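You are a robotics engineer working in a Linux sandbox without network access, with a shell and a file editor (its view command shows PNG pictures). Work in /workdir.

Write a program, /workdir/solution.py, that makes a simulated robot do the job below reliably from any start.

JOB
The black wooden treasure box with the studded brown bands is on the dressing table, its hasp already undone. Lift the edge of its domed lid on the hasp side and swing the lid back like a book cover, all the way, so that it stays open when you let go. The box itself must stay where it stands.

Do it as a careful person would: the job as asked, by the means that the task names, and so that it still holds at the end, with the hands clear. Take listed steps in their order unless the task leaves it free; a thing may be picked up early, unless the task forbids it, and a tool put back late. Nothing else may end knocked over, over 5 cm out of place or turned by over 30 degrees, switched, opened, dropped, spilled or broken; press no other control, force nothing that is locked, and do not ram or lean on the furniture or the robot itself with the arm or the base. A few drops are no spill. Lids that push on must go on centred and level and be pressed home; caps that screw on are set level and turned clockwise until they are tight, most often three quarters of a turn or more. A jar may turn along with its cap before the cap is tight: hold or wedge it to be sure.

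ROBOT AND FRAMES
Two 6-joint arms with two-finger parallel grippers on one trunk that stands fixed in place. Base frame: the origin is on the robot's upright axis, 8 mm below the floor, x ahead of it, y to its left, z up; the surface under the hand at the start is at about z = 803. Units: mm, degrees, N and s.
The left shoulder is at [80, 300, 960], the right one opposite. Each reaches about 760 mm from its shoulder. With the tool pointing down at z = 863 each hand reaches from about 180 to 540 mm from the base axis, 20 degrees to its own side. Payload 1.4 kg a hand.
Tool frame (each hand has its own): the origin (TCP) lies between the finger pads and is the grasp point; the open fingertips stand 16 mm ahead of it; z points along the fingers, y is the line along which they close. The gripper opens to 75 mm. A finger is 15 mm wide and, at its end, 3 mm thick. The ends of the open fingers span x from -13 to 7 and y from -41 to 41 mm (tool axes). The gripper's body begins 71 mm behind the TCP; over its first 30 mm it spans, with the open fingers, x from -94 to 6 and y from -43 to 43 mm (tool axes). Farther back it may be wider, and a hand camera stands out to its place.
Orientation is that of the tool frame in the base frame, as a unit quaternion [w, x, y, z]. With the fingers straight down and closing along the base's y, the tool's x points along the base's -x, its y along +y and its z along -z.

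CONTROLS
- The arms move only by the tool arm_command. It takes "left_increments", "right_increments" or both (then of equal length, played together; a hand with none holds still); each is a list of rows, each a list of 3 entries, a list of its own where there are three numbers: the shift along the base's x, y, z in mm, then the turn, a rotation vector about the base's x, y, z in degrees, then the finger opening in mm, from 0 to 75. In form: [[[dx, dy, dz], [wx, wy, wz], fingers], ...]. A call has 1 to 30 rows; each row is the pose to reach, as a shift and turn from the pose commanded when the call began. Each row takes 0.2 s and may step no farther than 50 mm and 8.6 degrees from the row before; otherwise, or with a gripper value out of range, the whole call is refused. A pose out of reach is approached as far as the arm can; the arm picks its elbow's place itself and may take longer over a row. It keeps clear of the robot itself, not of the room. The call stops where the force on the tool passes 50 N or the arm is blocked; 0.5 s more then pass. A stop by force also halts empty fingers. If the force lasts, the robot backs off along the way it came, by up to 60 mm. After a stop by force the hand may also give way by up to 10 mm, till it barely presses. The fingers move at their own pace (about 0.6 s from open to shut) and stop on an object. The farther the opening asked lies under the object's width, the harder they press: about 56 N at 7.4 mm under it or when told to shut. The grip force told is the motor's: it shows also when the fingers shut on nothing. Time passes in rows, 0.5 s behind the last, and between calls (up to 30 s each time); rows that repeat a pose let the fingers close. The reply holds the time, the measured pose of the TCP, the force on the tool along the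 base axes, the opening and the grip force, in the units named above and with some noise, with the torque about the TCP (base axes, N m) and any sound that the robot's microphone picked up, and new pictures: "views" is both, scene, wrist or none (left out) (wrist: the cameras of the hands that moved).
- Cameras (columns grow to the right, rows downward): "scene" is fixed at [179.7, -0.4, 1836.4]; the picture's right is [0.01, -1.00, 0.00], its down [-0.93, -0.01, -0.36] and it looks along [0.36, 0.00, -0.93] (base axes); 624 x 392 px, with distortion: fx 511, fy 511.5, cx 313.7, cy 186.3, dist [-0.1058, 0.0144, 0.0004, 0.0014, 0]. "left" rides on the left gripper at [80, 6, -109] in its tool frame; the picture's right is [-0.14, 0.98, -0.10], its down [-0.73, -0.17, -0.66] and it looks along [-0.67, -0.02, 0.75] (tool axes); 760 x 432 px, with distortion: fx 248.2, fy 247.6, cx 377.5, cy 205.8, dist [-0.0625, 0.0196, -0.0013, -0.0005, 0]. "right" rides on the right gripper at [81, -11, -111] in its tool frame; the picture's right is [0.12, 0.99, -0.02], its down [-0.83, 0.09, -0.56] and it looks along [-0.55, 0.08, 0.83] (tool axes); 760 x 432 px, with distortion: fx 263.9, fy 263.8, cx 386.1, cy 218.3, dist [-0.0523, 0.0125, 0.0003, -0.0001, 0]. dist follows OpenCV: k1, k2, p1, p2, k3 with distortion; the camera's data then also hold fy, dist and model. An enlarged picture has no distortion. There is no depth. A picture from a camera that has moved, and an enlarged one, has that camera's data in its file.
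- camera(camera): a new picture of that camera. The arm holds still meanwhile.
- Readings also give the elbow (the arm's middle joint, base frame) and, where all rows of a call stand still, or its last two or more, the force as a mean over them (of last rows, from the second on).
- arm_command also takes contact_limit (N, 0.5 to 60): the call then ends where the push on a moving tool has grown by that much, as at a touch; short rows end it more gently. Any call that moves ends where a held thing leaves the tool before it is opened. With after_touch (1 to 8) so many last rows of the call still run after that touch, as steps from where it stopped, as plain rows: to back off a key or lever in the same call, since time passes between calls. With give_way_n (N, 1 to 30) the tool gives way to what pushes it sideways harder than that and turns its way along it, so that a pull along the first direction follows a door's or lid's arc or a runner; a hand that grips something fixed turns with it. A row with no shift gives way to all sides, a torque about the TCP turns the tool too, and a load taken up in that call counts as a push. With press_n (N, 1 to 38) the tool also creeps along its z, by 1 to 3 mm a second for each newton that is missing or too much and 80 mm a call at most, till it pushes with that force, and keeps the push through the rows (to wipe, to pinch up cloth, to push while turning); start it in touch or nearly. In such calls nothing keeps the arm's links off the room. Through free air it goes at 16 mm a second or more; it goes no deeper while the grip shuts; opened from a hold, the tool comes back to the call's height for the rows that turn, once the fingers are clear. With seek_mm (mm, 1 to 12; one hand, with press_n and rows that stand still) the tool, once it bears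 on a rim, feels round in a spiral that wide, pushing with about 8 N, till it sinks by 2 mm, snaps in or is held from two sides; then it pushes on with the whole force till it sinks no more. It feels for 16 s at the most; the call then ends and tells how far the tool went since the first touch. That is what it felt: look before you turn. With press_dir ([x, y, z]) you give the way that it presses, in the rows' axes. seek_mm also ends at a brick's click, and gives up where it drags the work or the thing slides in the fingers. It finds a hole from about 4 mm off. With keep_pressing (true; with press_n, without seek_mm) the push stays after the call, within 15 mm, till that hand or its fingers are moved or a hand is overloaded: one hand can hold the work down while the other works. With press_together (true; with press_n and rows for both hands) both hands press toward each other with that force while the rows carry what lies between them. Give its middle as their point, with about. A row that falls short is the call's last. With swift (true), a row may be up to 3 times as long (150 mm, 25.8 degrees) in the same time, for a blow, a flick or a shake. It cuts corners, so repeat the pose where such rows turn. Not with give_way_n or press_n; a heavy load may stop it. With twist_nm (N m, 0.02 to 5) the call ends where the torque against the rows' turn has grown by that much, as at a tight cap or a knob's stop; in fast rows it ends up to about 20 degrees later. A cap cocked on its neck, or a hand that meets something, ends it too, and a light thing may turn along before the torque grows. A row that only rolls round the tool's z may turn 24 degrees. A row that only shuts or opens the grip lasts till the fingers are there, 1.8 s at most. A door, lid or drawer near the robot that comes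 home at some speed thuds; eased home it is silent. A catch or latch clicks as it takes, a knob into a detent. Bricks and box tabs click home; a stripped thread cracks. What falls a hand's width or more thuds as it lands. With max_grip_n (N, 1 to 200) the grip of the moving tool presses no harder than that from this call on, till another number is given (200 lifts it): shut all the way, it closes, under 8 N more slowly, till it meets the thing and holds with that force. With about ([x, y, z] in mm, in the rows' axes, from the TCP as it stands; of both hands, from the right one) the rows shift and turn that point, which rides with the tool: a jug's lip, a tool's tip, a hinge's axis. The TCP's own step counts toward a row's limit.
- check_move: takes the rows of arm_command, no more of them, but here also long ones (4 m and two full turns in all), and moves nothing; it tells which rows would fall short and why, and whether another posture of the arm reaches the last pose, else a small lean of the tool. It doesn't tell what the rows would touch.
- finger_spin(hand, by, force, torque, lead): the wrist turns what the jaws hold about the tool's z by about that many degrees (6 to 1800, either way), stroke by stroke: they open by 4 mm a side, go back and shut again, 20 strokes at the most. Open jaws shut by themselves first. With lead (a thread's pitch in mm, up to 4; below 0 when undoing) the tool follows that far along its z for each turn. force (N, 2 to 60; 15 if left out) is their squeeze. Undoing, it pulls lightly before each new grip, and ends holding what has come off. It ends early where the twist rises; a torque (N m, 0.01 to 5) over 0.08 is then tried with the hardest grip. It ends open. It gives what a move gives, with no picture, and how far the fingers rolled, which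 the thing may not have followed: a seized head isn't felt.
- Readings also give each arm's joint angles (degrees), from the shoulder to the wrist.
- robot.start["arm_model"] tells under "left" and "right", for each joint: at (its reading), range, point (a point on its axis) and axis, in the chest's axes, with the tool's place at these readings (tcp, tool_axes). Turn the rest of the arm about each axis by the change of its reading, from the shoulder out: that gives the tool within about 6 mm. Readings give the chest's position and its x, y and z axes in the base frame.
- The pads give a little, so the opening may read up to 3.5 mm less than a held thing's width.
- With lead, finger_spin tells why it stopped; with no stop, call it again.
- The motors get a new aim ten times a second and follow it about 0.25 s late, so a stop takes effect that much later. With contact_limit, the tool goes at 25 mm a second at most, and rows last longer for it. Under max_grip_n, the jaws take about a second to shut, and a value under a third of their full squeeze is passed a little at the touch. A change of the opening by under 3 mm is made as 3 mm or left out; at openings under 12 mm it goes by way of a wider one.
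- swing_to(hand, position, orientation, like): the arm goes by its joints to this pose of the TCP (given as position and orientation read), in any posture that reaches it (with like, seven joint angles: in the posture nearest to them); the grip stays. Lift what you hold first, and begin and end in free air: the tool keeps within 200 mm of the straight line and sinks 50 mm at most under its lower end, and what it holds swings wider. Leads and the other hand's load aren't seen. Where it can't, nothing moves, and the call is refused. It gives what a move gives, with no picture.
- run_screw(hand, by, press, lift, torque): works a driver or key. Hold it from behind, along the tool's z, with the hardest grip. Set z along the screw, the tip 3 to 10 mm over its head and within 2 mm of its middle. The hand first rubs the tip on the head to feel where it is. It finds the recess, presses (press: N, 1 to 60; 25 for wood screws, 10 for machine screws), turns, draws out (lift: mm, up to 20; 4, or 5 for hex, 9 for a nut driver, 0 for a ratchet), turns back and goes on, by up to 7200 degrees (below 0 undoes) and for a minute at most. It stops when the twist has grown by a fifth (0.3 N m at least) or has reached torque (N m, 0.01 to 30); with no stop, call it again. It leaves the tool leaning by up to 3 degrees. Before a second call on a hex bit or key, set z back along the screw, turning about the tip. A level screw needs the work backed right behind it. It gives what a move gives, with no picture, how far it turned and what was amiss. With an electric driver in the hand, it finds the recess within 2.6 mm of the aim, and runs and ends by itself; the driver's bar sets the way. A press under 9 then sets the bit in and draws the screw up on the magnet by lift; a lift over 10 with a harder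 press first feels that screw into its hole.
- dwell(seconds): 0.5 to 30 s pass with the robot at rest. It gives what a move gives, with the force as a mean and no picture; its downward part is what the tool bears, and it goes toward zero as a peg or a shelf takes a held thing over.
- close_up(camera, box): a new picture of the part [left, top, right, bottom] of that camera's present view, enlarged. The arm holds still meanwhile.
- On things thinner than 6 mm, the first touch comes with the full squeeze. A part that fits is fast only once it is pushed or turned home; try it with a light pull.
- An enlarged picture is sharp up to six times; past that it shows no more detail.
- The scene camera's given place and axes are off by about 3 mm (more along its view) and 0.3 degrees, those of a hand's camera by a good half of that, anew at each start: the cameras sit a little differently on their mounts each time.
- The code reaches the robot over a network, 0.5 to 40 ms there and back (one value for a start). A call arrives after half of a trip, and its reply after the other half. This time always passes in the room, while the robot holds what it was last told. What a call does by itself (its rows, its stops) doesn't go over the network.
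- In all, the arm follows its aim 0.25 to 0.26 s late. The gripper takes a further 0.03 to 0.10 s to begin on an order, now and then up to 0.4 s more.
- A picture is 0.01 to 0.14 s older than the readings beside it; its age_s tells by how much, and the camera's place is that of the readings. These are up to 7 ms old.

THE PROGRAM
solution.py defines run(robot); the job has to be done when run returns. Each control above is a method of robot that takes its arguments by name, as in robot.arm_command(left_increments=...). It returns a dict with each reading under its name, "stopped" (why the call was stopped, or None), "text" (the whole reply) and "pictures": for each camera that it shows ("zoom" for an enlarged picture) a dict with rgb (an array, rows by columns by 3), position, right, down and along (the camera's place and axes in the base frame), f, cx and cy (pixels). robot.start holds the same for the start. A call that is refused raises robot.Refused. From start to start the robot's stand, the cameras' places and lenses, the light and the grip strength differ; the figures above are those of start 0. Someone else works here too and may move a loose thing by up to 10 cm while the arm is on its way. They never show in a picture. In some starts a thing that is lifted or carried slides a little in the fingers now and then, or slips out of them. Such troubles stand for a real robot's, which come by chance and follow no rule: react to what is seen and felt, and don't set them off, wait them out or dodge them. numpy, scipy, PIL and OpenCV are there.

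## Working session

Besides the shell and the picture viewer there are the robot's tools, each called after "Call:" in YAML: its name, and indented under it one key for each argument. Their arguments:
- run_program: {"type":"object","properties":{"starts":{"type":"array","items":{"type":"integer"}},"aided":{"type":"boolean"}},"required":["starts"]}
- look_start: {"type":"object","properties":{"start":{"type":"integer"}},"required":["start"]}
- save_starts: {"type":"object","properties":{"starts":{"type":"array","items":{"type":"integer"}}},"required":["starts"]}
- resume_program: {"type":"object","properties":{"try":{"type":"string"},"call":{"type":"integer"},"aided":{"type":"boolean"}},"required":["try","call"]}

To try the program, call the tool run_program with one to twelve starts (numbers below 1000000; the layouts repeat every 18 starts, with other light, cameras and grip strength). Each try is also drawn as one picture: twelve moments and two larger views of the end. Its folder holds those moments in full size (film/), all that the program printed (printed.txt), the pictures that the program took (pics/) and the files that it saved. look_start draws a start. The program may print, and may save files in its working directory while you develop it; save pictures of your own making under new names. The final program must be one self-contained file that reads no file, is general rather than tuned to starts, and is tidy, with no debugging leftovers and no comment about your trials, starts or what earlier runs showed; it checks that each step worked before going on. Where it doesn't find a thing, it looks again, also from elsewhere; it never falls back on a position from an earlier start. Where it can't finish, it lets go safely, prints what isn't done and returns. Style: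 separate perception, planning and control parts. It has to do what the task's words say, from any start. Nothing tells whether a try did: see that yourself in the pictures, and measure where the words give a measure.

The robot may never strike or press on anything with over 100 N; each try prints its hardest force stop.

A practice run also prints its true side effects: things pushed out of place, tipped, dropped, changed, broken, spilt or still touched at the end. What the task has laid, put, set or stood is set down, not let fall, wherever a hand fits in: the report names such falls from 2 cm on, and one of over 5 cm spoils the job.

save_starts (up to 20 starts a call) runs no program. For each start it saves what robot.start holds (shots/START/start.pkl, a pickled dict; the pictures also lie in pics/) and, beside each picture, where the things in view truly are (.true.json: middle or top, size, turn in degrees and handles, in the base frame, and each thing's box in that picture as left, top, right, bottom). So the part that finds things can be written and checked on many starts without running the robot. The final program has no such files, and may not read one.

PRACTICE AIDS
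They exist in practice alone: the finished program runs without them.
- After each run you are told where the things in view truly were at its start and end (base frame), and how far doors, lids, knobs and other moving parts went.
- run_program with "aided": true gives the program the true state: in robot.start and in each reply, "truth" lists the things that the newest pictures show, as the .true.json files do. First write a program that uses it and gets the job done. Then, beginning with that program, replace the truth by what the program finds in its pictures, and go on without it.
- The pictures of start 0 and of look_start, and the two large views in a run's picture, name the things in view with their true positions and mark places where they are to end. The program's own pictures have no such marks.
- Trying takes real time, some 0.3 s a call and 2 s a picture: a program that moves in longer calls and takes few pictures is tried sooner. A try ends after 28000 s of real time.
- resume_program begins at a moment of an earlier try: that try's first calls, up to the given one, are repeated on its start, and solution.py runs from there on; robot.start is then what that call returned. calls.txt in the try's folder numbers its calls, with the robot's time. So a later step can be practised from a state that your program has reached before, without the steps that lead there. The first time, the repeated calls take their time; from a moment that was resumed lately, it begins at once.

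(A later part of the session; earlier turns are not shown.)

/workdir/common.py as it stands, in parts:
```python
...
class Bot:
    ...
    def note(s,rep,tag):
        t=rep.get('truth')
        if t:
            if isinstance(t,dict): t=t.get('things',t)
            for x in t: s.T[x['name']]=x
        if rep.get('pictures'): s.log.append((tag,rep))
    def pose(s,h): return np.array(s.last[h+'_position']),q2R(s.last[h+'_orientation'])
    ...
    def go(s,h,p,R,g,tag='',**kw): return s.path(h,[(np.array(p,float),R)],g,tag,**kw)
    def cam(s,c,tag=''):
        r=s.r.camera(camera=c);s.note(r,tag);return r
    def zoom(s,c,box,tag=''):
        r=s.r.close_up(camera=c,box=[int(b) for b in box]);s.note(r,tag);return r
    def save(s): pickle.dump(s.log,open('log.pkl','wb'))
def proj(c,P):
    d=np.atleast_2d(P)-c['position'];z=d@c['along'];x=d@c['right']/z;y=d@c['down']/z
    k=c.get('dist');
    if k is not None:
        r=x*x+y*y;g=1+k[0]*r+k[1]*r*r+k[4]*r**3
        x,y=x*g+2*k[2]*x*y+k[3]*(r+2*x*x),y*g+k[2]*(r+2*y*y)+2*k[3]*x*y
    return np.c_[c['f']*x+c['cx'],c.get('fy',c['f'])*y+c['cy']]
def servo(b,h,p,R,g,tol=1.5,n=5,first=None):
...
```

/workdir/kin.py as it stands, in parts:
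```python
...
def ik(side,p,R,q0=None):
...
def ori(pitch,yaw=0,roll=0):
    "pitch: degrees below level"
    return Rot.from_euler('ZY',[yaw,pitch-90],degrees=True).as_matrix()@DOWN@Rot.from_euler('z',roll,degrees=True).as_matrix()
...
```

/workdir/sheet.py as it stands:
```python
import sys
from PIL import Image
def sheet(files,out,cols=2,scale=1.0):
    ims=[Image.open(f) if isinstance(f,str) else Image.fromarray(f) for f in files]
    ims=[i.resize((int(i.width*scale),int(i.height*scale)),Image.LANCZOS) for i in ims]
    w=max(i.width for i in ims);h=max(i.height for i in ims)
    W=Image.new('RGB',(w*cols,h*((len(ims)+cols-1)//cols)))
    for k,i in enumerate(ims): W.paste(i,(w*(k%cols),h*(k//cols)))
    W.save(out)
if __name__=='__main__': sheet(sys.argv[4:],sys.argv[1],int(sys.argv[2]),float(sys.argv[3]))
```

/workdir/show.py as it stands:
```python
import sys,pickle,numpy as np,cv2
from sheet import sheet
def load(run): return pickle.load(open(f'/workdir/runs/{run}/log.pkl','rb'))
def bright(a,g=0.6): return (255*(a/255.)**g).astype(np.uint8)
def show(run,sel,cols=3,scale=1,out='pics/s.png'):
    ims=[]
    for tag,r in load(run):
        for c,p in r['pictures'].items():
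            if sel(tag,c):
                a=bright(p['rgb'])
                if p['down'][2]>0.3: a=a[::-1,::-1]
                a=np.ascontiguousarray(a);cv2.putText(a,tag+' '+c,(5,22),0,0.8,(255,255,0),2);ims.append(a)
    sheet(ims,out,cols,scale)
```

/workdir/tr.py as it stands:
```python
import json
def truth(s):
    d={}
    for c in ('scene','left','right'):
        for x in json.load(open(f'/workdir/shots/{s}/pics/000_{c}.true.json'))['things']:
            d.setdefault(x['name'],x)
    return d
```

Call:
run_program:
  starts: [0]
  aided: true

```text
start 0: the program ran to its end; ended at 36 s after 46 calls; force stops 0; side effects: none; picture: runs/004_start0/film.png
truly, at the start (base frame, mm): treasure box lid middle [570.0, 71.0, 910.0], turned to -0.0 degrees (shut 0.0, open 100.0); charging cable plug middle [469.0, -511.0, 807.0], turned 109.0 degrees; no smoking sign middle [547.0, -469.0, 804.0], turned -91.0 degrees; treasure box hasp middle [488.0, 66.0, 904.0], turned to 100.0 degrees (shut 0.0, open 100.0); speaker power button middle [585.0, 466.0, 845.0], slid to -0.0 (shut 0.0, open 2.0); portable radio speaker middle [612.0, 454.0, 823.0], turned -82.0 degrees; white charging cable middle [510.0, -528.0, 807.0]; no entry sign middle [571.0, -503.0, 805.0], turned -93.0 degrees; treasure box middle [565.0, 71.0, 846.0], turned -86.0 degrees; dry shampoo can cap middle [677.0, -212.0, 905.0], turned -83.0 degrees; dry shampoo can middle [677.0, -212.0, 849.0], turned -83.0 degrees; lilac liner brush middle [692.0, 271.0, 910.0], turned -171.0 degrees; charging cable plug middle [532.0, -556.0, 809.0], turned -99.0 degrees; mascara cap middle [694.0, -410.0, 886.0], turned -136.0 degrees; silver mascara middle [694.0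, -410.0, 853.0], turned -136.0 degrees; square perfume bottle middle [710.0, 352.0, 946.0], turned -81.0 degrees
truly, at the end (base frame, mm): treasure box lid middle [661.0, 77.0, 942.0], turned to 100.0 degrees (shut 0.0, open 100.0); treasure box hasp middle [669.0, 78.0, 1024.0], turned to 100.0 degrees (shut 0.0, open 100.0); green mousse can cap middle [711.0, 116.0, 1026.0], turned -126.0 degrees; dry shampoo can cap middle [677.0, -212.0, 905.0], turned -83.0 degrees; treasure box middle [568.0, 70.0, 846.0], turned -86.0 degrees; roll-on cap middle [712.0, -153.0, 887.0], turned -63.0 degrees; dry shampoo can middle [677.0, -212.0, 849.0], turned -83.0 degrees; green mousse can middle [711.0, 116.0, 909.0], turned -126.0 degrees; roll-on deodorant middle [712.0, -153.0, 850.0], turned -63.0 degrees; deodorant spray button middle [777.0, -130.0, 993.0], slid to -0.0 (shut 0.0, open 3.0); small face mist cap middle [772.0, -173.0, 908.0], turned -122.0 degrees; round perfume bottle cap middle [737.0, 249.0, 1028.0], turned -91.0 degrees; white deodorant can middle [777.0, -130.0, 891.0], turned -119.0 degrees; lip balm lid middle [751.0, 182.0, 919.0], turned -66.0 degrees; powder jar lid middle [772.0, -238.0, 935.0], turned -86.0 degrees; powder jar middle [772.0, -238.0, 921.0], turned -86.0 degrees
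truly, parts that move: treasure box lid turns from 0 (shut) to 100 (open) degrees: -0 at the start, -0 to 100 on the way, 100 at the end; treasure box hasp turns from 0 (shut) to 100 (open) degrees: 100 at the start, 100 to 100 on the way, 100 at the end; speaker power button slides from 0 (shut) to 2 (open) mm: -0 at the start, -0 to -0 on the way, -0 at the end; deodorant spray button slides from 0 (shut) to 3 (open) mm: -0 at the start, -0 to -0 on the way, -0 at the end; wide table drawer slides from 0 (shut) to 295 (open) mm: -0 at the start, -0 to -0 on the way, -0 at the end; lotion pump slides from 0 (shut) to 9 (open) mm: -0 at the start, -0 to -0 on the way, -0 at the end; peach perfume bottle spray button slides from 0 (shut) to 4 (open) mm: -0 at the start, -0 to -0 on the way, -0 at the end
15.6 [628.0, 75.0, 889.0] hasp 100.0
      it 0 err [ 0.2 -0.3 -0.2] [-0.2 -0.  -0.5] off [ 7.7  0.6 -5.7] q [40.4, 28.4, 0.0, 136.5, -69.7, 113.7, -87.7] 
a26     lid 21.6 [629.0, 75.0, 889.0] hasp 100.0
      it 0 err [-0.1 -0.6  0.2] [-0.   0.1 -0.1] off [ 7.5  0.9 -5.5] q [39.7, 25.8, 0.0, 134.5, -64.7, 113.4, -87.7] 
a33     lid 28.6 [629.0, 75.0, 889.0] hasp 100.0
      it 0 err [ 0.4 -0.2  0.5] [-0.1 -0.3 -0. ] off [ 7.7  1.5 -5.7] q [38.5, 24.4, 0.0, 132.3, -61.6, 112.2, -88.1] 
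a40     lid 35.6 [629.0, 75.0, 889.0] hasp 100.0
      it 0 err [ 0.9 -0.6  0.9] [-0.2 -0.3  0. ] off [ 7.3  1.7 -6.2] q [37.3, 23.5, 0.0, 129.4, -58.0, 111.1, -88.1] 
a47     lid 42.7 [629.0, 75.0, 889.0] hasp 100.0
      it 0 err [ 0.2  0.1 -0.5] [0.1 0.2 0.2] off [ 6.4  2.2 -7.1] q [36.0, 23.0, 0.0, 126.4, -53.9, 109.8, -88.2] 
a54     lid 49.0 [629.0, 75.0, 889.0] hasp 100.0
      it 0 err [-0.7  0.3  2.1] [-0.2 -0.1  0.1] off [ 6.2  2.1 -6.6] q [34.7, 23.0, 0.0, 123.0, -50.9, 108.6, -88.2] 
a61     lid 56.1 [629.0, 75.0, 889.0] hasp 100.0
      it 0 err [-0.   1.2 12.3] [-1.  -1.3  0.1] off [ 6.9  1.8 -8.7] q [33.2, 23.3, 0.0, 119.2, -48.8, 107.2, -88.3] 
      it 1 err [ 0.8 -0.5  0.9] [ 0.2 -0.2 -0.1] off [  6.9   0.6 -21. ] q [33.3, 24.5, 0.0, 119.1, -48.5, 107.0, -88.8] 
a68     lid 63.6 [629.0, 74.0, 889.0] hasp 100.0
      it 0 err [-1.1  0.1 -1.5] [ 0.1 -0.  -0.1] off [  6.2   1.  -22. ] q [32.0, 25.9, 0.0, 115.8, -46.5, 105.8, -88.7] 
a75     lid 69.4 [629.0, 74.0, 889.0] hasp 100.0
      it 0 err [-0.2  0.3  0.6] [ 0.1 -0.   0.1] off [  7.2   1.  -20.5] q [30.7, 27.7, 0.0, 111.5, -44.0, 104.5, -88.8] 
a82     lid 100.0 [630.0, 75.0, 889.0] hasp 100.0
      it 0 err [ 0.3 -1.  -0.4] [-0. -0.  0.] off [  7.4   0.7 -21. ] q [29.5, 30.3, 0.0, 107.1, -42.2, 103.4, -88.8] 
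a89     lid 100.0 [630.0, 75.0, 889.0] hasp 100.0
      it 0 err [0.1 0.5 0.9] [-0. -0.  0.] off [  7.2   1.7 -20.6] q [28.2, 32.6, 0.0, 103.1, -40.6, 102.1, -88.9] 
a96     lid 100.0 [630.0, 75.0, 889.0] hasp 100.0
      it 0 err [ 0.2 -0.2 -0.3] [-0.1  0.   0.1] off [  7.1   1.1 -21.5] q [27.2, 35.8, 0.0, 98.9, -39.5, 101.1, -89.0] 
a103     lid 100.0 [630.0, 75.0, 889.0] hasp 100.0
      it 0 err [-0.7 -1.   1.1] [-0.  -0.1  0.2] off [  6.8   1.3 -21.1] q [26.4, 38.7, 0.0, 94.8, -38.6, 100.3, -89.1] 
a110     lid 100.0 [634.0, 75.0, 889.0] hasp 100.0
back left cmd [ 528.7   76.6 1037.6] err [-1.9 -2.4 14.7] [0.7 0.5 0.1] F [3.8, -2.3, -0.4] []
back     lid 100.0 [630.0, 75.0, 889.0] hasp 100.0
```

```bash
cd /workdir; head -22 runs/004_start0/printed.txt | cut -c1-220; python3 -c "
from show import *
for t,r in load('004_start0')[1:]: print(t,repr(r['text']),[k for k in r if k not in('text','pictures','truth')])
show('004_start0',lambda t,c:t in('a33','a75','a82','a110'),2,0.9)"
```

```text
a left cmd [360. 250. 960.] err [ 2.9 -0.9 -1.4] [-0.1  0.  -0.4] F [2.9, 0.1, -1.1] []
a right cmd [ 400. -250.  980.] err [-0.2 -1.4 -5.9] [-0.1  0.7 -0.1] F [-4.1, -2.1, -4.2] []
side right cmd [ 519. -123.  990.] err [ 0.1 -3.   2.9] [-0.  -0.5 -0.5] F [0.6, -0.6, 1.0] []
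look left cmd [409.  67. 950.] err [-0.1 -0.2  3.5] [-0.3 -0.2  0.3] F [0.5, 0.2, 3.9] []
pre left cmd [429.4  69.9 877.5] err [-5.9 -0.2 18.7] [0.5 0.5 0.1] F [-1.4, 0.8, 2.6] []
      it 0 err [ 0.3 -0.9  2.4] [-0.9 -0.3  0.3] off [  5.9   0.2 -18.7] q [42.4, 43.6, 0.0, 137.1, -85.8, 116.4, -87.0] 
      it 1 err [ 0.3 -1.1 -0.2] [-0.2 -0.1 -0.2] off [  5.6   1.2 -21.1] q [42.3, 44.0, 0.0, 137.1, -85.8, 115.9, -87.6] 
under     lid -0.0 [628.0, 75.0, 889.0] hasp 100.0
      it 0 err [ 0.3  0.1 -6.8] [ 0.3  0.2 -0.1] off [  5.3   2.3 -20.9] q [42.1, 40.3, 0.0, 137.9, -82.4, 115.7, -87.6] 
      it 1 err [-0.7  0.1 -3.1] [ 0.7  0.7 -0.2] off [  4.9   2.2 -14. ] q [42.2, 38.8, 0.0, 138.3, -80.5, 115.7, -87.6] 
      it 2 err [-0.4  0.8 -2.1] [0.4 0.5 0. ] off [  5.6   2.1 -10.9] q [42.1, 38.8, 0.0, 138.3, -80.9, 116.0, -87.6] 
a5     lid 1.0 [628.0, 75.0, 889.0] hasp 100.0
      it 0 err [-0.6  0.8 -2.4] [0.1 0.2 0.2] off [ 6.   1.2 -8.8] q [41.9, 35.3, 0.0, 138.3, -77.7, 115.7, -87.6] 
      it 1 err [-0.6  0.5 -2. ] [0.1 0.2 0.2] off [ 6.6  0.4 -6.4] q [41.9, 35.2, 0.0, 138.3, -77.7, 115.8, -87.6] 
a12     lid 7.3 [628.0, 75.0, 889.0] hasp 100.0
      it 0 err [-0.6 -0.6  1.3] [-0.2 -0.2  0.2] off [ 7.1 -0.  -4.4] q [41.5, 31.2, 0.0, 137.5, -73.3, 115.4, -87.6] 
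a19     lid 15.6 [628.0, 75.0, 889.0] hasp 100.0
      it 0 err [ 0.2 -0.3 -0.2] [-0.2 -0.  -0.5] off [ 7.7  0.6 -5.7] q [40.4, 28.4, 0.0, 136.5, -69.7, 113.7, -87.7] 
a26     lid 21.6 [629.0, 75.0, 889.0] hasp 100.0
      it 0 err [-0.1 -0.6  0.2] [-0.   0.1 -0.1] off [ 7.5  0.9 -5.5] q [39.7, 25.8, 0.0, 134.5, -64.7, 113.4, -87.7] 
a33     lid 28.6 [629.0, 75.0, 889.0] hasp 100.0
      it 0 err [ 0.4 -0.2  0.5] [-0.1 -0.3 -0. ] off [ 7.7  1.5 -5.7] q [38.5, 24.4, 0.0, 132.3, -61.6, 112.2, -88.1] 
under 'taken' ['stopped', 'taken']
a5 'taken' ['stopped', 'taken']
a12 'taken' ['stopped', 'taken']
a19 'taken' ['stopped', 'taken']
a26 'taken' ['stopped', 'taken']
a33 'taken' ['stopped', 'taken']
a40 'taken' ['stopped', 'taken']
a47 'taken' ['stopped', 'taken']
a54 'taken' ['stopped', 'taken']
a61 'taken' ['stopped', 'taken']
a68 'taken' ['stopped', 'taken']
a75 'taken' ['stopped', 'taken']
a82 'taken' ['stopped', 'taken']
a89 'taken' ['stopped', 'taken']
a96 'taken' ['stopped', 'taken']
a103 'taken' ['stopped', 'taken']
a110 'taken' ['stopped', 'taken']
back 'taken' ['stopped', 'taken']
```

View /workdir/runs/004_start0/film.png

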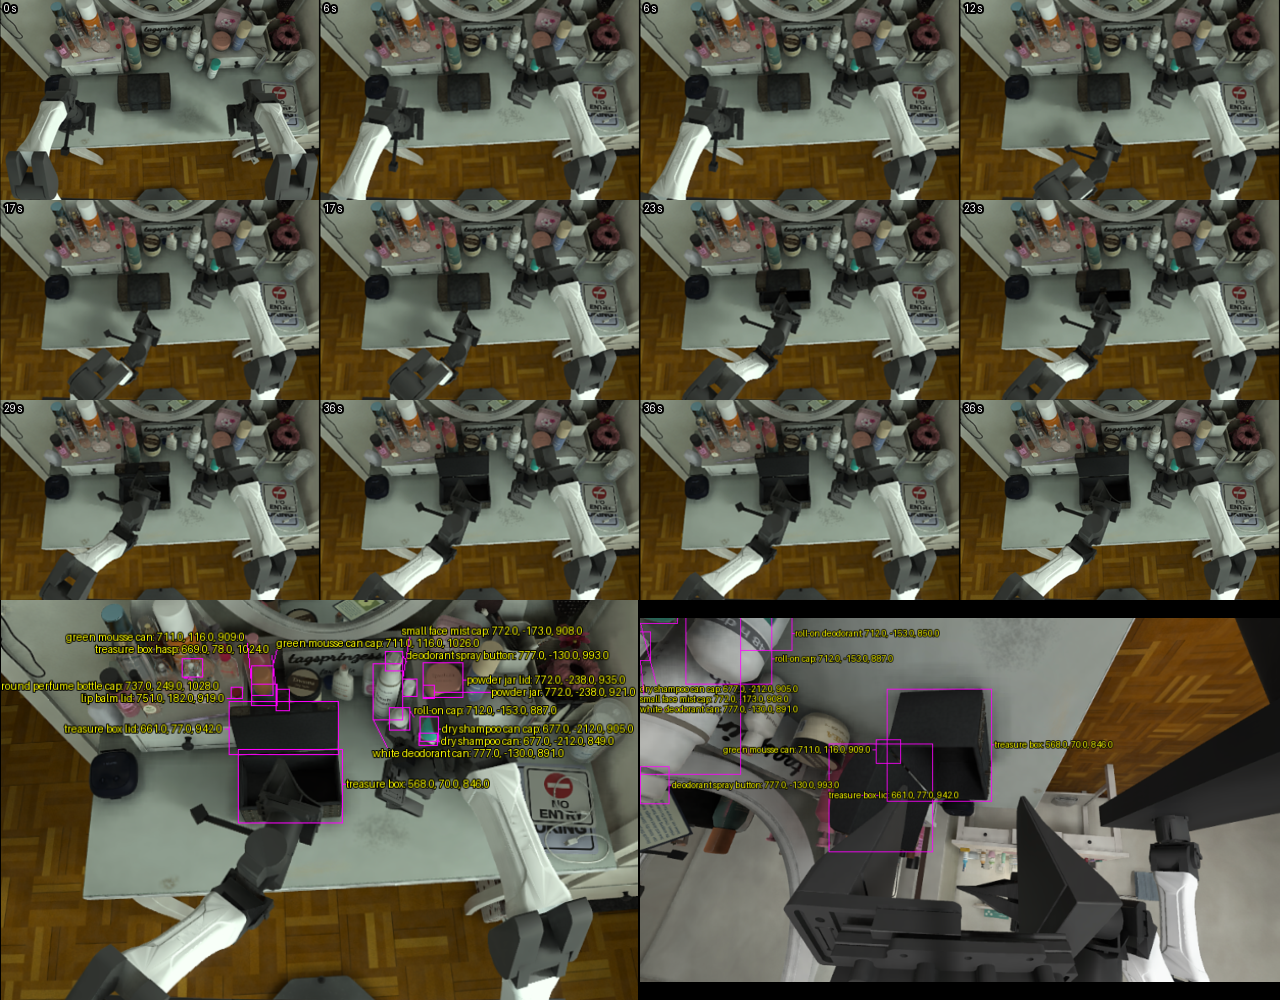

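```bash
cd /workdir; cat > reach.py <<'E'
from kin import *
from tr import truth
for s in range(18):
    d=truth(s);P=np.array(d['treasure box lid']['pivot']);H=np.array(d['treasure box hasp']['pivot'])
    f=P-H;f[2]=0;k=np.linalg.norm(f)/119.3;f/=np.linalg.norm(f);yaw=np.degrees(np.arctan2(f[1],f[0]))
    sg=1 if H[1]>0 else -1;side='left' if sg>0 else 'right'
    out=[]
    for r,a in ((195,-3),(137,60),(137,103)):
        R=ori(15,yaw-12*sg,90*sg);a=np.radians(a)
        p=P-f*r*k*np.cos(a)+np.array([0,0,1])*r*k*np.sin(a)-R@[-3,0,16]
        q,e=ik(side,p,R);out.append(f'{q[[1,3,4,5,6]].round()} {e:.0f}')
    can=d.get('green mousse can')
    print(s,side,*out, can and (round((np.array(can['centre'])-P)@f-can['size'][0]/2),round(k,2)))
E
python3 reach.py
```

```text
0 left [ 31. 141. -61. 133. -76.] 0 [ 21. 113. -28. 118. -82.] 0 [ 35.  88. -17. 111. -84.] 0 None
1 left [ 37. 142. -70. 128. -78.] 0 [ 25. 112. -30. 114. -83.] 0 [ 41.  81. -17. 107. -85.] 0 None
2 left [ 22. 151. -63. 132. -76.] 0 [ 13. 118. -24. 115. -83.] 0 [ 30.  90. -14. 107. -85.] 0 None
3 right [ 34. 137. -56. 142. -70.] 0 [ 22. 113. -27. 126. -79.] 0 [ 35.  89. -18. 117. -82.] 0 None
4 left [ 35. 138. -60. 138. -73.] 0 [ 23. 112. -28. 122. -80.] 0 [ 37.  86. -17. 114. -83.] 0 None
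5 right [ 58. 134. -85. 120. -81.] 0 [ 40. 116. -51. 109. -85.] 0 [ 50.  92. -36. 104. -86.] 0 None
6 right [ 56. 133. -79. 129. -77.] 0 [ 37. 116. -47. 116. -82.] 0 [ 48.  92. -34. 110. -84.] 0 None
7 right [ 49. 144. -83. 130. -77.] 0 [ 27. 125. -45. 115. -83.] 0 [ 39. 100. -33. 108. -85.] 0 None
8 left [ 23. 151. -57. 144. -68.] 0 [  9. 126. -26. 125. -79.] 0 [ 22. 104. -20. 115. -83.] 0 None
9 left [ 59. 121. -70. 131. -77.] 0 [ 45. 105. -42. 119. -81.] 0 [ 56.  80. -29. 113. -83.] 0 None
10 left [ 19. 160. -62. 145. -68.] 0 [  1. 133. -26. 122. -80.] 0 [ 16. 111. -22. 111. -84.] 0 None
11 right [ 43. 144. -72. 142. -70.] 0 [ 22. 128. -41. 125. -79.] 0 [ 33. 106. -32. 115. -83.] 0 None
12 right [ 54. 144. -88. 128. -77.] 4 [ 31. 129. -53. 113. -83.] 0 [ 40. 106. -40. 106. -86.] 0 None
13 right [ 57. 130. -80. 120. -81.] 0 [ 41. 110. -45. 110. -84.] 0 [ 53.  83. -30. 105. -86.] 0 None
14 left [ 55. 129. -72. 136. -74.] 0 [ 38. 114. -44. 123. -80.] 0 [ 48.  91. -32. 115. -83.] 0 None
15 right [ 30. 132. -45. 145. -67.] 0 [ 21. 105. -17. 128. -78.] 0 [ 36.  79.  -8. 119. -82.] 0 None
16 right [ 61. 130. -83. 119. -82.] 0 [ 43. 113. -50. 109. -85.] 0 [ 54.  87. -35. 104. -86.] 0 None
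17 left [ 54. 129. -72. 134. -75.] 0 [ 38. 113. -43. 121. -81.] 0 [ 47.  91. -32. 114. -83.] 0 None
```

Call:
save_starts:
  starts: [18,19,23,28,1000,54321]

```text
shots/18: start.pkl, pics/000_scene.true.json, pics/000_right.true.json, pics/000_left.true.json
shots/19: start.pkl, pics/000_scene.true.json, pics/000_right.true.json, pics/000_left.true.json
shots/23: start.pkl, pics/000_scene.true.json, pics/000_right.true.json, pics/000_left.true.json
shots/28: start.pkl, pics/000_scene.true.json, pics/000_right.true.json, pics/000_left.true.json
shots/1000: start.pkl, pics/000_scene.true.json, pics/000_right.true.json, pics/000_left.true.json
shots/54321: start.pkl, pics/000_scene.true.json, pics/000_right.true.json, pics/000_left.true.json
```

```bash
cd /workdir; python3 -c "
import pickle
from tr import truth
for s in [0,18,1,19,5,23,10,28,1000,15,54321]:
    d=truth(s);p=pickle.load(open(f'shots/{s}/start.pkl','rb'))
    b=d.get('treasure box');l=d['treasure box lid'];h=d.get('treasure box hasp')
    print(s,s%18,b and (b['size'],b['yaw'],b['foot_top_z']),'| lid',l['pivot'],l['now'],'| hasp',h and (h['pivot'],h['now']),p['left_position'],p['pictures']['scene']['position'])
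"
```

```text
0 0 ([200.0, 125.0, 86.0], -86.0, [803.0, 889.0]) | lid [628.0, 75.0, 889.0] -0.0 | hasp ([509.0, 67.0, 900.0], 100.0) [397.2, 300.4, 885.9] [ 1.7970e+02 -4.0000e-01  1.8364e+03]
18 0 ([200.0, 125.0, 86.0], -86.0, [803.0, 889.0]) | lid [628.0, 75.0, 889.0] -0.0 | hasp ([509.0, 67.0, 900.0], 100.0) [396.7, 300.7, 885.0] [ 190.2   34.  1841.3]
1 1 None | lid [629.0, 18.0, 866.0] -0.0 | hasp ([500.0, 27.0, 878.0], 100.0) [398.8, 303.6, 885.1] [ 217.2  -92.7 1835.6]
19 1 None | lid [629.0, 18.0, 866.0] -0.0 | hasp ([500.0, 27.0, 878.0], 100.0) [399.2, 303.4, 884.7] [ 184.8  -46.2 1831.6]
5 5 ([181.0, 113.0, 78.0], -87.0, [709.0, 786.0]) | lid [640.0, -51.0, 787.0] -0.0 | hasp ([533.0, -57.0, 797.0], 100.0) [254.8, 95.0, 1004.2] [ 185.1   30.1 1628.4]
23 5 ([181.0, 113.0, 78.0], -87.0, [709.0, 786.0]) | lid [640.0, -51.0, 787.0] -0.0 | hasp ([533.0, -57.0, 797.0], 100.0) [260.5, 74.1, 1005.8] [ 115.    57.  1965.4]
10 10 ([218.0, 137.0, 94.0], -88.0, [802.0, 896.0]) | lid [541.0, 95.0, 897.0] -0.0 | hasp ([411.0, 91.0, 909.0], 100.0) [397.6, 298.4, 886.3] [ 201.7 -103.1 1873.1]
28 10 ([218.0, 137.0, 94.0], -88.0, [802.0, 896.0]) | lid [541.0, 95.0, 897.0] -0.0 | hasp ([411.0, 91.0, 909.0], 100.0) [397.4, 297.4, 885.9] [ 117.   -19.4 1859.9]
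1000 10 ([218.0, 137.0, 94.0], -88.0, [802.0, 896.0]) | lid [541.0, 95.0, 897.0] -0.0 | hasp ([411.0, 91.0, 909.0], 100.0) [397.6, 297.5, 885.9] [ 2.5790e+02 -5.0000e-01  1.8875e+03]
15 15 None | lid [610.0, -39.0, 905.0] -0.0 | hasp ([479.0, -23.0, 917.0], 100.0) [397.9, 297.3, 884.9] [ 291.6  -62.3 1886.5]
54321 15 None | lid [610.0, -39.0, 905.0] -0.0 | hasp ([479.0, -23.0, 917.0], 100.0) [398.0, 298.8, 885.3] [ 323.3  -55.5 1890.9]
```

```bash
cd /workdir; sed -i "s/^        print('      it'.*/        if extra: print(extra)/" common.py; sed -i "s/^        print(tag,h,'cmd'.*/        if np.linalg.norm(p-s.cmd[h][0])>30: print(tag,h,'err',p-s.cmd[h][0])/" common.py
sed -i "s/if rep.get('pictures'): s.log.append((tag,rep))/if rep.get('pictures'): s.log.append((tag,{**{k:v for k,v in s.last.items() if k.startswith(('left','right'))},**rep,'T':dict(s.T)}))/" common.py
cp common.py solution.py; cat >> solution.py <<'E'
def run(robot):
    b=Bot(robot)
    def st(tag=''):
        T=b.T;print(tag,T['treasure box lid']['now'],np.array(T['treasure box lid']['pivot'])-P,end='; ')
    try:
        lid=b.T['treasure box lid'];P=np.array(lid['pivot']);H=np.array(b.T['treasure box hasp']['pivot'])
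        f=P-H;f[2]=0;s=np.linalg.norm(f)/119.3;f/=np.linalg.norm(f);yaw=np.degrees(np.arctan2(f[1],f[0]));up=np.array([0,0,1.])
        sg=1 if H[1]>0 else -1;h='left' if sg>0 else 'right'
        R=ori(20,yaw-10*sg,90*sg)
        def pose(r,a):
            a=np.radians(a)
            return P-f*r*np.cos(a)+up*r*np.sin(a)-R@np.array([-3,0,16.]),R
        b.go('left',[300,320,1000],ori(85),0,'park')
        b.go('right',[300,-320,1000],ori(85),0,'park',views='scene')
        sc=b.last['pictures']['scene']
        u,v=proj(sc,P-40*f)[0];w=230*sc['f']/np.linalg.norm(P-sc['position']);box=[u-w,v-w*.63,u+w,v+w*.63]
        b.zoom('scene',box,'top')
        b.go(h,[H[0]-90,H[1]+150*sg,930],ori(65),0,'look',views='wrist')
        b.go(h,*pose(160*s+35,4),0,'pre0')
        servo(b,h,*pose(160*s+35,2),0,tol=4);b.cam(h,'pre')
        servo(b,h,*pose(160*s+15,-5),0,tol=2)
        servo(b,h,*pose(137*s,-6),0,tol=2);b.cam(h,'under');st('under')
        for a in list(range(-2,103,4)):
            servo(b,h,*pose(137*s,a),0,tol=2.5,n=3)
            if a in(30,62,74,102): b.cam(h,f'a{a}');st(f'a{a}')
        b.go(h,*pose(200*s,40),0,'back',views='wrist')
        b.go(h,[300,320*sg,1000],ori(85),0,'park2')
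        b.zoom('scene',box,'end');st('end')
        if abs(P[1]-75)<1:
            r=robot.check_move(left_increments=[[[100,0,0],[0,0,0],0],[[700,0,0],[0,0,0],0]]);print(r)
            r=robot.check_move(left_increments=[[[100,0,0],[0,0,0],0]]);print(r)
    finally: b.save()
E
```

```text
(no output)
```

Call:
run_program:
  starts: [0,1,5,10,12]
  aided: true

```text
start 0: the program ran to its end; ended at 46 s after 52 calls; force stops 0; side effects: none; picture: runs/006_start0/film.png
truly, at the start (base frame, mm): treasure box lid middle [570.0, 71.0, 910.0], turned to -0.0 degrees (shut 0.0, open 100.0); charging cable plug middle [469.0, -511.0, 807.0], turned 109.0 degrees; no smoking sign middle [547.0, -469.0, 804.0], turned -91.0 degrees; treasure box hasp middle [488.0, 66.0, 904.0], turned to 100.0 degrees (shut 0.0, open 100.0); speaker power button middle [585.0, 466.0, 845.0], slid to -0.0 (shut 0.0, open 2.0); portable radio speaker middle [612.0, 454.0, 823.0], turned -82.0 degrees; white charging cable middle [510.0, -528.0, 807.0]; no entry sign middle [571.0, -503.0, 805.0], turned -93.0 degrees; treasure box middle [565.0, 71.0, 846.0], turned -86.0 degrees; dry shampoo can cap middle [677.0, -212.0, 905.0], turned -83.0 degrees; dry shampoo can middle [677.0, -212.0, 849.0], turned -83.0 degrees; lilac liner brush middle [692.0, 271.0, 910.0], turned -171.0 degrees; charging cable plug middle [532.0, -556.0, 809.0], turned -99.0 degrees; mascara cap middle [694.0, -410.0, 886.0], turned -136.0 degrees; silver mascara middle [694.0, -410.0, 853.0], turned -136.0 degrees; square perfume bottle middle [710.0, 352.0, 946.0], turned -81.0 degrees
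truly, at the end (base frame, mm): treasure box lid middle [662.0, 76.0, 942.0], turned to 100.0 degrees (shut 0.0, open 100.0); charging cable plug middle [469.0, -511.0, 807.0], turned 109.0 degrees; no smoking sign middle [547.0, -469.0, 804.0], turned -91.0 degrees; speaker play button middle [589.0, 437.0, 845.0], slid to -0.0 (shut 0.0, open 2.0); white charging cable middle [510.0, -528.0, 807.0]; speaker power button middle [585.0, 466.0, 845.0], slid to -0.0 (shut 0.0, open 2.0); no entry sign middle [571.0, -503.0, 805.0], turned -93.0 degrees; charging cable plug middle [532.0, -556.0, 809.0], turned -99.0 degrees; portable radio speaker middle [612.0, 454.0, 823.0], turned -82.0 degrees; dry shampoo can cap middle [677.0, -212.0, 905.0], turned -83.0 degrees; treasure box middle [569.0, 68.0, 846.0], turned -85.0 degrees; lilac liner brush middle [692.0, 271.0, 910.0], turned -171.0 degrees; mascara cap middle [694.0, -410.0, 886.0], turned -136.0 degrees; square perfume bottle cap middle [710.0, 352.0, 992.0], turned -81.0 degrees; square perfume bottle middle [710.0, 352.0, 946.0], turned -81.0 degrees; dry shampoo can middle [677.0, -212.0, 849.0], turned -83.0 degrees
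truly, parts that move: treasure box lid turns from 0 (shut) to 100 (open) degrees: -0 at the start, -0 to 100 on the way, 100 at the end; treasure box hasp turns from 0 (shut) to 100 (open) degrees: 100 at the start, 100 to 100 on the way, 100 at the end; speaker power button slides from 0 (shut) to 2 (open) mm: -0 at the start, -0 to -0 on the way, -0 at the end; wide table drawer slides from 0 (shut) to 295 (open) mm: -0 at the start, -0 to -0 on the way, -0 at the end; curler handle turns from 0 (shut) to 15 (open) degrees: -0 at the start, -0 to -0 on the way, -0 at the end; speaker play button slides from 0 (shut) to 2 (open) mm: -0 at the start, -0 to -0 on the way, -0 at the end; lotion pump slides from 0 (shut) to 9 (open) mm: -0 at the start, -0 to -0 on the way, -0 at the end; peach perfume bottle spray button slides from 0 (shut) to 4 (open) mm: -0 at the start, -0 to -0 on the way, -0 at the end
e': 'treasure box lid', 'centre': [662.0, 76.0, 942.0], 'handles': [[667.0, 77.0, 1005.0]], 'moves': 'turns', 'axis': [-0.08, 1.0, 0.0], 'pivot': [632.0, 74.0, 889.0], 'now': 100.0, 'shut_open': [0.0, 100.0]}, {'name': 'charging cable plug', 'centre': [469.0, -511.0, 807.0], 'size': [28.0, 12.0, 6.0], 'yaw': 109.0, 'tilt': 0, 'foot_top_z': [804.0, 810.0]}, {'name': 'no smoking sign', 'centre': [547.0, -469.0, 804.0], 'size': [208.0, 203.0, 2.0], 'yaw': -91.0, 'tilt': 0, 'foot_top_z': [803.0, 804.0]}, {'name': 'speaker play button', 'centre': [589.0, 437.0, 845.0], 'moves': 'slides', 'axis': [0.0, 0.0, -1.0], 'now': -0.0, 'shut_open': [0.0, 2.0]}, {'name': 'white charging cable', 'centre': [510.0, -528.0, 807.0], 'corners': [[612.0, -516.0, 808.0], [456.0, -460.0, 806.0], [432.0, -573.0, 805.0], [585.0, -572.0, 808.0]], 'top_z': 809.0}, {'name': 'speaker power button',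 'centre': [585.0, 466.0, 845.0], 'moves': 'slides', 'axis': [0.0, 0.0, -1.0], 'now': -0.0, 'shut_open': [0.0, 2.0]}, {'name': 'no entry sign', 'centre': [571.0, -503.0, 805.0], 'size': [150.0, 135.0, 2.0], 'yaw': -93.0, 'tilt': 0, 'foot_top_z': [804.0, 806.0]}, {'name': 'charging cable plug', 'centre': [532.0, -556.0, 809.0], 'size': [28.0, 7.0, 6.0], 'yaw': -99.0, 'tilt': 0, 'foot_top_z': [806.0, 812.0]}, {'name': 'portable radio speaker', 'centre': [612.0, 454.0, 823.0], 'size': [103.0, 112.0, 41.0], 'yaw': -82.0, 'tilt': 0, 'foot_top_z': [803.0, 844.0]}, {'name': 'dry shampoo can cap', 'centre': [677.0, -212.0, 905.0], 'size': [37.0, 37.0, 38.0], 'yaw': -83.0, 'tilt': 0, 'foot_top_z': [886.0, 924.0]}, {'name': 'treasure box', 'centre': [569.0, 68.0, 846.0], 'size': [200.0, 125.0, 86.0], 'yaw': -85.0, 'tilt': 0, 'foot_top_z': [803.0, 889.0]}, {'name': 'lilac liner brush', 'centre': [692.0, 271.0, 910.0], 'size': [6.0, 6.0, 161.0], 'yaw': -171.0, 'tilt': 90, 'foot_top_z': [906.0, 913.0]}, {'name': 'mascara cap', 'centre': [694.0, -410.0, 886.0], 'size': [23.0, 23.0, 125.0], 'yaw': -136.0, 'tilt': 0, 'foot_top_z': [824.0, 948.0]}, {'name': 'square perfume bottle cap', 'centre': [710.0, 352.0, 992.0], 'size': [23.0, 23.0, 32.0], 'yaw': -81.0, 'tilt': 0, 'foot_top_z': [977.0, 1008.0]}, {'name': 'square perfume bottle', 'centre': [710.0, 352.0, 946.0], 'size': [35.0, 23.0, 78.0], 'yaw': -81.0, 'tilt': 0, 'foot_top_z': [907.0, 985.0]}, {'name': 'dry shampoo can', 'centre': [677.0, -212.0, 849.0], 'size': [36.0, 36.0, 92.0], 'yaw': -83.0, 'tilt': 0, 'foot_top_z': [803.0, 894.0]}], 'pictures': {}}

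start 1: the program ran to its end; ended at 51 s after 57 calls; force stops 0; side effects: none; picture: runs/006_start1/film.png
truly, at the start (base frame, mm): treasure box lid middle [567.0, 23.0, 889.0], turned to -0.0 degrees (shut 0.0, open 100.0); dry shampoo can cap middle [615.0, -249.0, 872.0], turned -110.0 degrees; dry shampoo can middle [615.0, -249.0, 817.0], turned -110.0 degrees; no smoking sign middle [473.0, -499.0, 773.0], turned -99.0 degrees; charging cable plug middle [392.0, -529.0, 776.0], turned 101.0 degrees; white charging cable middle [430.0, -551.0, 776.0]; no entry sign middle [492.0, -535.0, 774.0], turned -101.0 degrees; mascara cap middle [624.0, -461.0, 851.0], turned -144.0 degrees; portable radio speaker middle [658.0, 389.0, 792.0], turned -90.0 degrees; treasure box hasp middle [477.0, 29.0, 883.0], turned to 100.0 degrees (shut 0.0, open 100.0); silver mascara middle [624.0, -461.0, 819.0], turned -144.0 degrees; charging cable plug middle [448.0, -581.0, 778.0], turned -107.0 degrees; setting spray middle [703.0, -366.0, 928.0], turned -137.0 degrees; curler handle middle [685.0, -430.0, 881.0], turned to -0.0 degrees (shut 0.0, open 15.0); roll-on cap middle [678.0, -152.0, 853.0], turned -169.0 degrees; powder jar middle [722.0, -304.0, 886.0], turned -94.0 degrees
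truly, at the end (base frame, mm): treasure box lid middle [567.0, 23.0, 889.0], turned to -0.0 degrees (shut 0.0, open 100.0); charging cable plug middle [392.0, -529.0, 776.0], turned 101.0 degrees; no smoking sign middle [473.0, -499.0, 773.0], turned -99.0 degrees; white charging cable middle [430.0, -551.0, 776.0]; dry shampoo can cap middle [615.0, -249.0, 872.0], turned -110.0 degrees; treasure box hasp middle [477.0, 29.0, 883.0], turned to 100.0 degrees (shut 0.0, open 100.0); no entry sign middle [492.0, -535.0, 774.0], turned -101.0 degrees; charging cable plug middle [448.0, -581.0, 778.0], turned -107.0 degrees; dry shampoo can middle [615.0, -249.0, 817.0], turned -110.0 degrees; mascara cap middle [624.0, -461.0, 851.0], turned -144.0 degrees; speaker play button middle [633.0, 375.0, 814.0], slid to -0.0 (shut 0.0, open 2.0); speaker power button middle [633.0, 404.0, 814.0], slid to -0.0 (shut 0.0, open 2.0); silver mascara middle [624.0, -461.0, 819.0], turned -144.0 degrees; setting spray cap middle [703.0, -366.0, 992.0], turned -137.0 degrees; setting spray middle [703.0, -366.0, 928.0], turned -137.0 degrees; curler handle middle [685.0, -430.0, 881.0], turned to -0.0 degrees (shut 0.0, open 15.0)
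truly, parts that move: treasure box lid turns from 0 (shut) to 100 (open) degrees: -0 at the start, -0 to 100 on the way, -0 at the end; treasure box hasp turns from 0 (shut) to 100 (open) degrees: 100 at the start, 100 to 100 on the way, 100 at the end; curler handle turns from 0 (shut) to 15 (open) degrees: -0 at the start, -0 to -0 on the way, -0 at the end; speaker play button slides from 0 (shut) to 2 (open) mm: -0 at the start, -0 to -0 on the way, -0 at the end; speaker power button slides from 0 (shut) to 2 (open) mm: -0 at the start, -0 to -0 on the way, -0 at the end; wide table drawer slides from 0 (shut) to 289 (open) mm: -0 at the start, -0 to -0 on the way, -0 at the end; peach perfume bottle spray button slides from 0 (shut) to 4 (open) mm: -0 at the start, -0 to -0 on the way, -0 at the end; lotion pump slides from 0 (shut) to 9 (open) mm: -0 at the start, -0 to -0 on the way, -0 at the end
under -0.0 [0. 0. 0.]; a30 22.2 [0. 0. 0.]; a62 56.9 [0. 0. 0.]; a74 71.5 [0. 0. 0.]; a102 100.0 [1. 0. 0.]; end -0.0 [0. 0. 0.];

start 5: the program ran to its end; ended at 47 s after 52 calls; force stops 0; side effects: none; picture: runs/006_start5/film.png
truly, at the start (base frame, mm): treasure box lid middle [588.0, -54.0, 806.0], turned to -0.0 degrees (shut 0.0, open 100.0); treasure box hasp middle [514.0, -58.0, 800.0], turned to 100.0 degrees (shut 0.0, open 100.0); treasure box middle [584.0, -54.0, 747.0], turned -87.0 degrees; green mousse can cap middle [705.0, -24.0, 905.0], turned -118.0 degrees
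truly, at the end (base frame, mm): treasure box lid middle [668.0, -50.0, 835.0], turned to 100.0 degrees (shut 0.0, open 100.0); speaker power button middle [604.0, 294.0, 746.0], slid to -0.0 (shut 0.0, open 1.0); speaker play button middle [608.0, 268.0, 746.0], slid to -0.0 (shut 0.0, open 1.0); charging cable plug middle [494.0, -566.0, 713.0], turned 108.0 degrees; portable radio speaker middle [628.0, 284.0, 727.0], turned -83.0 degrees; pink body mist cap middle [720.0, 236.0, 899.0], turned -60.0 degrees; no smoking sign middle [563.0, -530.0, 709.0], turned -92.0 degrees
truly, parts that move: treasure box lid turns from 0 (shut) to 100 (open) degrees: -0 at the start, -0 to 100 on the way, 100 at the end; treasure box hasp turns from 0 (shut) to 100 (open) degrees: 100 at the start, 100 to 100 on the way, 100 at the end; speaker power button slides from 0 (shut) to 1 (open) mm: -0 at the start, -0 to -0 on the way, -0 at the end; speaker play button slides from 0 (shut) to 1 (open) mm: -0 at the start, -0 to -0 on the way, -0 at the end; deodorant spray button slides from 0 (shut) to 3 (open) mm: -0 at the start, -0 to -0 on the way, -0 at the end; wide table drawer slides from 0 (shut) to 260 (open) mm: 0 at the start, 0 to 0 on the way, 0 at the end; lotion pump slides from 0 (shut) to 8 (open) mm: -0 at the start, -0 to -0 on the way, -0 at the end; peach perfume bottle spray button slides from 0 (shut) to 4 (open) mm: -0 at the start, -0 to -0 on the way, -0 at the end
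under -0.0 [0. 0. 0.]; a30 27.7 [0. 0. 0.]; a62 56.3 [0. 0. 0.]; a74 66.4 [0. 0. 0.]; a102 100.0 [0. 0. 0.]; end 100.0 [0. 0. 0.];

start 10: the program ran to its end; ended at 49 s after 51 calls; force stops 0; side effects: none; picture: runs/006_start10/film.png
truly, at the start (base frame, mm): treasure box lid middle [478.0, 93.0, 920.0], turned to -0.0 degrees (shut 0.0, open 100.0); no smoking sign middle [438.0, -458.0, 803.0], turned -93.0 degrees; speaker play button middle [508.0, 466.0, 846.0], slid to -0.0 (shut 0.0, open 2.0); treasure box hasp middle [388.0, 90.0, 913.0], turned to 100.0 degrees (shut 0.0, open 100.0); lilac liner brush middle [609.0, 294.0, 912.0], turned -172.0 degrees; mascara cap middle [590.0, -402.0, 881.0], turned -138.0 degrees; charging cable plug middle [358.0, -498.0, 807.0], turned 107.0 degrees; no entry sign middle [462.0, -494.0, 805.0], turned -95.0 degrees; silver mascara middle [590.0, -402.0, 849.0], turned -138.0 degrees; treasure box middle [473.0, 93.0, 849.0], turned -88.0 degrees; speaker power button middle [505.0, 496.0, 846.0], slid to -0.0 (shut 0.0, open 2.0); white charging cable middle [399.0, -517.0, 806.0]; portable radio speaker middle [533.0, 484.0, 823.0], turned -84.0 degrees; square perfume bottle middle [630.0, 376.0, 949.0], turned -83.0 degrees; dry shampoo can cap middle [615.0, -157.0, 907.0], turned -126.0 degrees; charging cable plug middle [421.0, -546.0, 809.0], turned -101.0 degrees
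truly, at the end (base frame, mm): treasure box lid middle [576.0, 96.0, 955.0], turned to 100.0 degrees (shut 0.0, open 100.0); charging cable plug middle [358.0, -498.0, 807.0], turned 107.0 degrees; no smoking sign middle [438.0, -458.0, 803.0], turned -93.0 degrees; white charging cable middle [399.0, -517.0, 806.0]; speaker play button middle [508.0, 466.0, 846.0], slid to -0.0 (shut 0.0, open 2.0); no entry sign middle [462.0, -494.0, 805.0], turned -95.0 degrees; speaker power button middle [505.0, 496.0, 846.0], slid to -0.0 (shut 0.0, open 2.0); mascara cap middle [590.0, -402.0, 881.0], turned -138.0 degrees; charging cable plug middle [421.0, -546.0, 809.0], turned -101.0 degrees; lilac liner brush middle [609.0, 294.0, 912.0], turned -172.0 degrees; portable radio speaker middle [533.0, 484.0, 823.0], turned -84.0 degrees; treasure box middle [474.0, 92.0, 849.0], turned -88.0 degrees; square perfume bottle cap middle [630.0, 376.0, 996.0], turned -83.0 degrees; silver mascara middle [590.0, -402.0, 849.0], turned -138.0 degrees; square perfume bottle middle [630.0, 376.0, 949.0], turned -83.0 degrees; pink body mist cap middle [638.0, 426.0, 1023.0], turned -61.0 degrees
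truly, parts that move: treasure box lid turns from 0 (shut) to 100 (open) degrees: -0 at the start, -0 to 100 on the way, 100 at the end; speaker play button slides from 0 (shut) to 2 (open) mm: -0 at the start, -0 to -0 on the way, -0 at the end; treasure box hasp turns from 0 (shut) to 100 (open) degrees: 100 at the start, 100 to 100 on the way, 100 at the end; speaker power button slides from 0 (shut) to 2 (open) mm: -0 at the start, -0 to -0 on the way, -0 at the end; curler handle turns from 0 (shut) to 15 (open) degrees: -0 at the start, -0 to -0 on the way, -0 at the end; wide table drawer slides from 0 (shut) to 301 (open) mm: -0 at the start, -0 to -0 on the way, -0 at the end; lotion pump slides from 0 (shut) to 10 (open) mm: -0 at the start, -0 to -0 on the way, -0 at the end; peach perfume bottle spray button slides from 0 (shut) to 4 (open) mm: -0 at the start, -0 to -0 on the way, -0 at the end
under -0.0 [0. 0. 0.]; a30 25.1 [2. 0. 0.]; a62 57.1 [2. 0. 0.]; a74 69.2 [2. 0. 0.]; a102 100.0 [1. 0. 0.]; end 100.0 [1. 0. 0.];

start 12: the program ran to its end; ended at 50 s after 60 calls; force stops 0; side effects: none; picture: runs/006_start12/film.png
truly, at the start (base frame, mm): treasure box lid middle [569.0, -139.0, 817.0], turned to -0.0 degrees (shut 0.0, open 100.0); treasure box hasp middle [490.0, -131.0, 811.0], turned to 100.0 degrees (shut 0.0, open 100.0); treasure box middle [564.0, -139.0, 755.0], turned -96.0 degrees; green mousse can cap middle [711.0, -137.0, 912.0], turned -149.0 degrees; dry shampoo can cap middle [656.0, -372.0, 805.0], turned -133.0 degrees; speaker power button middle [641.0, 205.0, 752.0], slid to -0.0 (shut 0.0, open 1.0); roll-on cap middle [676.0, -343.0, 791.0], turned -131.0 degrees; speaker play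 button middle [640.0, 179.0, 752.0], slid to -0.0 (shut 0.0, open 1.0)
truly, at the end (base frame, mm): treasure box lid middle [655.0, -148.0, 848.0], turned to 100.0 degrees (shut 0.0, open 100.0); dry shampoo can cap middle [656.0, -372.0, 805.0], turned -133.0 degrees; treasure box hasp middle [663.0, -149.0, 927.0], turned to 100.0 degrees (shut 0.0, open 100.0); treasure box middle [566.0, -139.0, 755.0], turned -96.0 degrees; setting spray cap middle [681.0, -496.0, 913.0], turned -138.0 degrees; roll-on cap middle [676.0, -343.0, 791.0], turned -131.0 degrees; charging cable plug middle [394.0, -634.0, 718.0], turned 99.0 degrees; speaker power button middle [641.0, 205.0, 752.0], slid to -0.0 (shut 0.0, open 1.0); dry shampoo can middle [656.0, -372.0, 754.0], turned -133.0 degrees; no smoking sign middle [468.0, -609.0, 714.0], turned -101.0 degrees; speaker play button middle [640.0, 179.0, 752.0], slid to -0.0 (shut 0.0, open 1.0); mascara cap middle [606.0, -580.0, 784.0], turned -146.0 degrees; setting spray middle [681.0, -496.0, 855.0], turned -138.0 degrees
truly, parts that move: treasure box lid turns from 0 (shut) to 100 (open) degrees: -0 at the start, -0 to 100 on the way, 100 at the end; treasure box hasp turns from 0 (shut) to 100 (open) degrees: 100 at the start, 100 to 100 on the way, 100 at the end; speaker power button slides from 0 (shut) to 1 (open) mm: -0 at the start, -0 to -0 on the way, -0 at the end; speaker play button slides from 0 (shut) to 1 (open) mm: -0 at the start, -0 to -0 on the way, -0 at the end; wide table drawer slides from 0 (shut) to 262 (open) mm: 0 at the start, 0 to 0 on the way, 0 at the end; deodorant spray button slides from 0 (shut) to 3 (open) mm: -0 at the start, -0 to -0 on the way, -0 at the end; peach perfume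 bottle spray button slides from 0 (shut) to 4 (open) mm: -0 at the start, -0 to -0 on the way, -0 at the end; lotion pump slides from 0 (shut) to 8 (open) mm: -0 at the start, -0 to -0 on the way, -0 at the end
under -0.0 [0. 0. 0.]; a30 23.7 [2. 0. 0.]; a62 55.7 [2. 0. 0.]; a74 67.4 [2. 0. 0.]; a102 100.0 [2. 0. 0.]; end 100.0 [2. 0. 0.];
```

```bash
cd /workdir; cut -c1-420 runs/006_start0/printed.txt; python3 -c "
from show import *
show('006_start1',lambda t,c:t in('look','pre','under','a30','a62','a74','a102','back'),2,0.9)
for t,r in load('006_start1'):
    if t=='back': print(r['text'],r['T']['treasure box lid'])"
```

```text
under -0.0 [0. 0. 0.]; a30 23.8 [ 3. -1.  0.]; a62 55.7 [ 3. -1.  0.]; a74 68.1 [ 3. -1.  0.]; a102 100.0 [ 4. -1.  0.]; end 100.0 [ 4. -1.  0.]; {'stopped': None, 'text': 'left hand would fall short: row 2 (row 2: joint 4 at its end (1 is at the shoulder); short by 538.0 mm and 0.0 degrees; no clear posture reaches the last pose from here)', 'left hand would fall short': 'row 2 (row 2: joint 4 at its end (1 is at th
{'stopped': None, 'text': 'every row is in reach', 'every row is in reach': '', 'truth': [{'name': 'treasure box lid', 'centre': [662.0, 76.0, 942.0], 'handles': [[667.0, 77.0, 1005.0]], 'moves': 'turns', 'axis': [-0.08, 1.0, 0.0], 'pivot': [632.0, 74.0, 889.0], 'now': 100.0, 'shut_open': [0.0, 100.0]}, {'name': 'charging cable plug', 'centre': [469.0, -511.0, 807.0], 'size': [28.0, 12.0, 6.0], 'yaw': 109.0, 'tilt': 
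time_s: 46.7
left_position: [451.1, 33.3, 1005.7]
left_orientation: [0.446, 0.651, 0.502, 0.355]
left_contact_force: [3.7, -4.6, 0.4]
left_wrist_torque: [0.1, 0.12, -0.1]
left_opening: 0.0
left_finger_force: 38.5
left_joint angles: [49.9, 10.8, 0.0, 122.7, -18.6, 123.3, -76.6]
left_elbow: [104.9, 247.2, 1219.1]
right_position: [300.2, -320.1, 997.1]
right_orientation: [0.036, 0.001, 0.999, 0.0]
right_contact_force: [0.3, -0.3, -0.7]
right_wrist_torque: [0.01, -0.02, -0.05]
right_opening: 0.0
right_finger_force: 39.8
right_joint angles: [-4.3, -1.0, 0.0, 101.1, 75.7, 89.7, -4.2]
right_elbow: [75.0, -301.1, 1224.0]
left joints allow a turn about the tool's z of: [40.0, -200.0]
chest position: [0.2, 0.0, 960.0]
chest axes: [[1.0, 0.0, 0.0], [0.0, 1.0, 0.0], [0.0, 0.0, 1.0]]
heard: thud {'name': 'treasure box lid', 'centre': [567.0, 23.0, 889.0], 'handles': [[499.0, 27.0, 882.0]], 'moves': 'turns', 'axis': [0.07, 1.0, 0.0], 'pivot': [629.0, 18.0, 866.0], 'now': -0.0, 'shut_open': [0.0, 100.0]}
```

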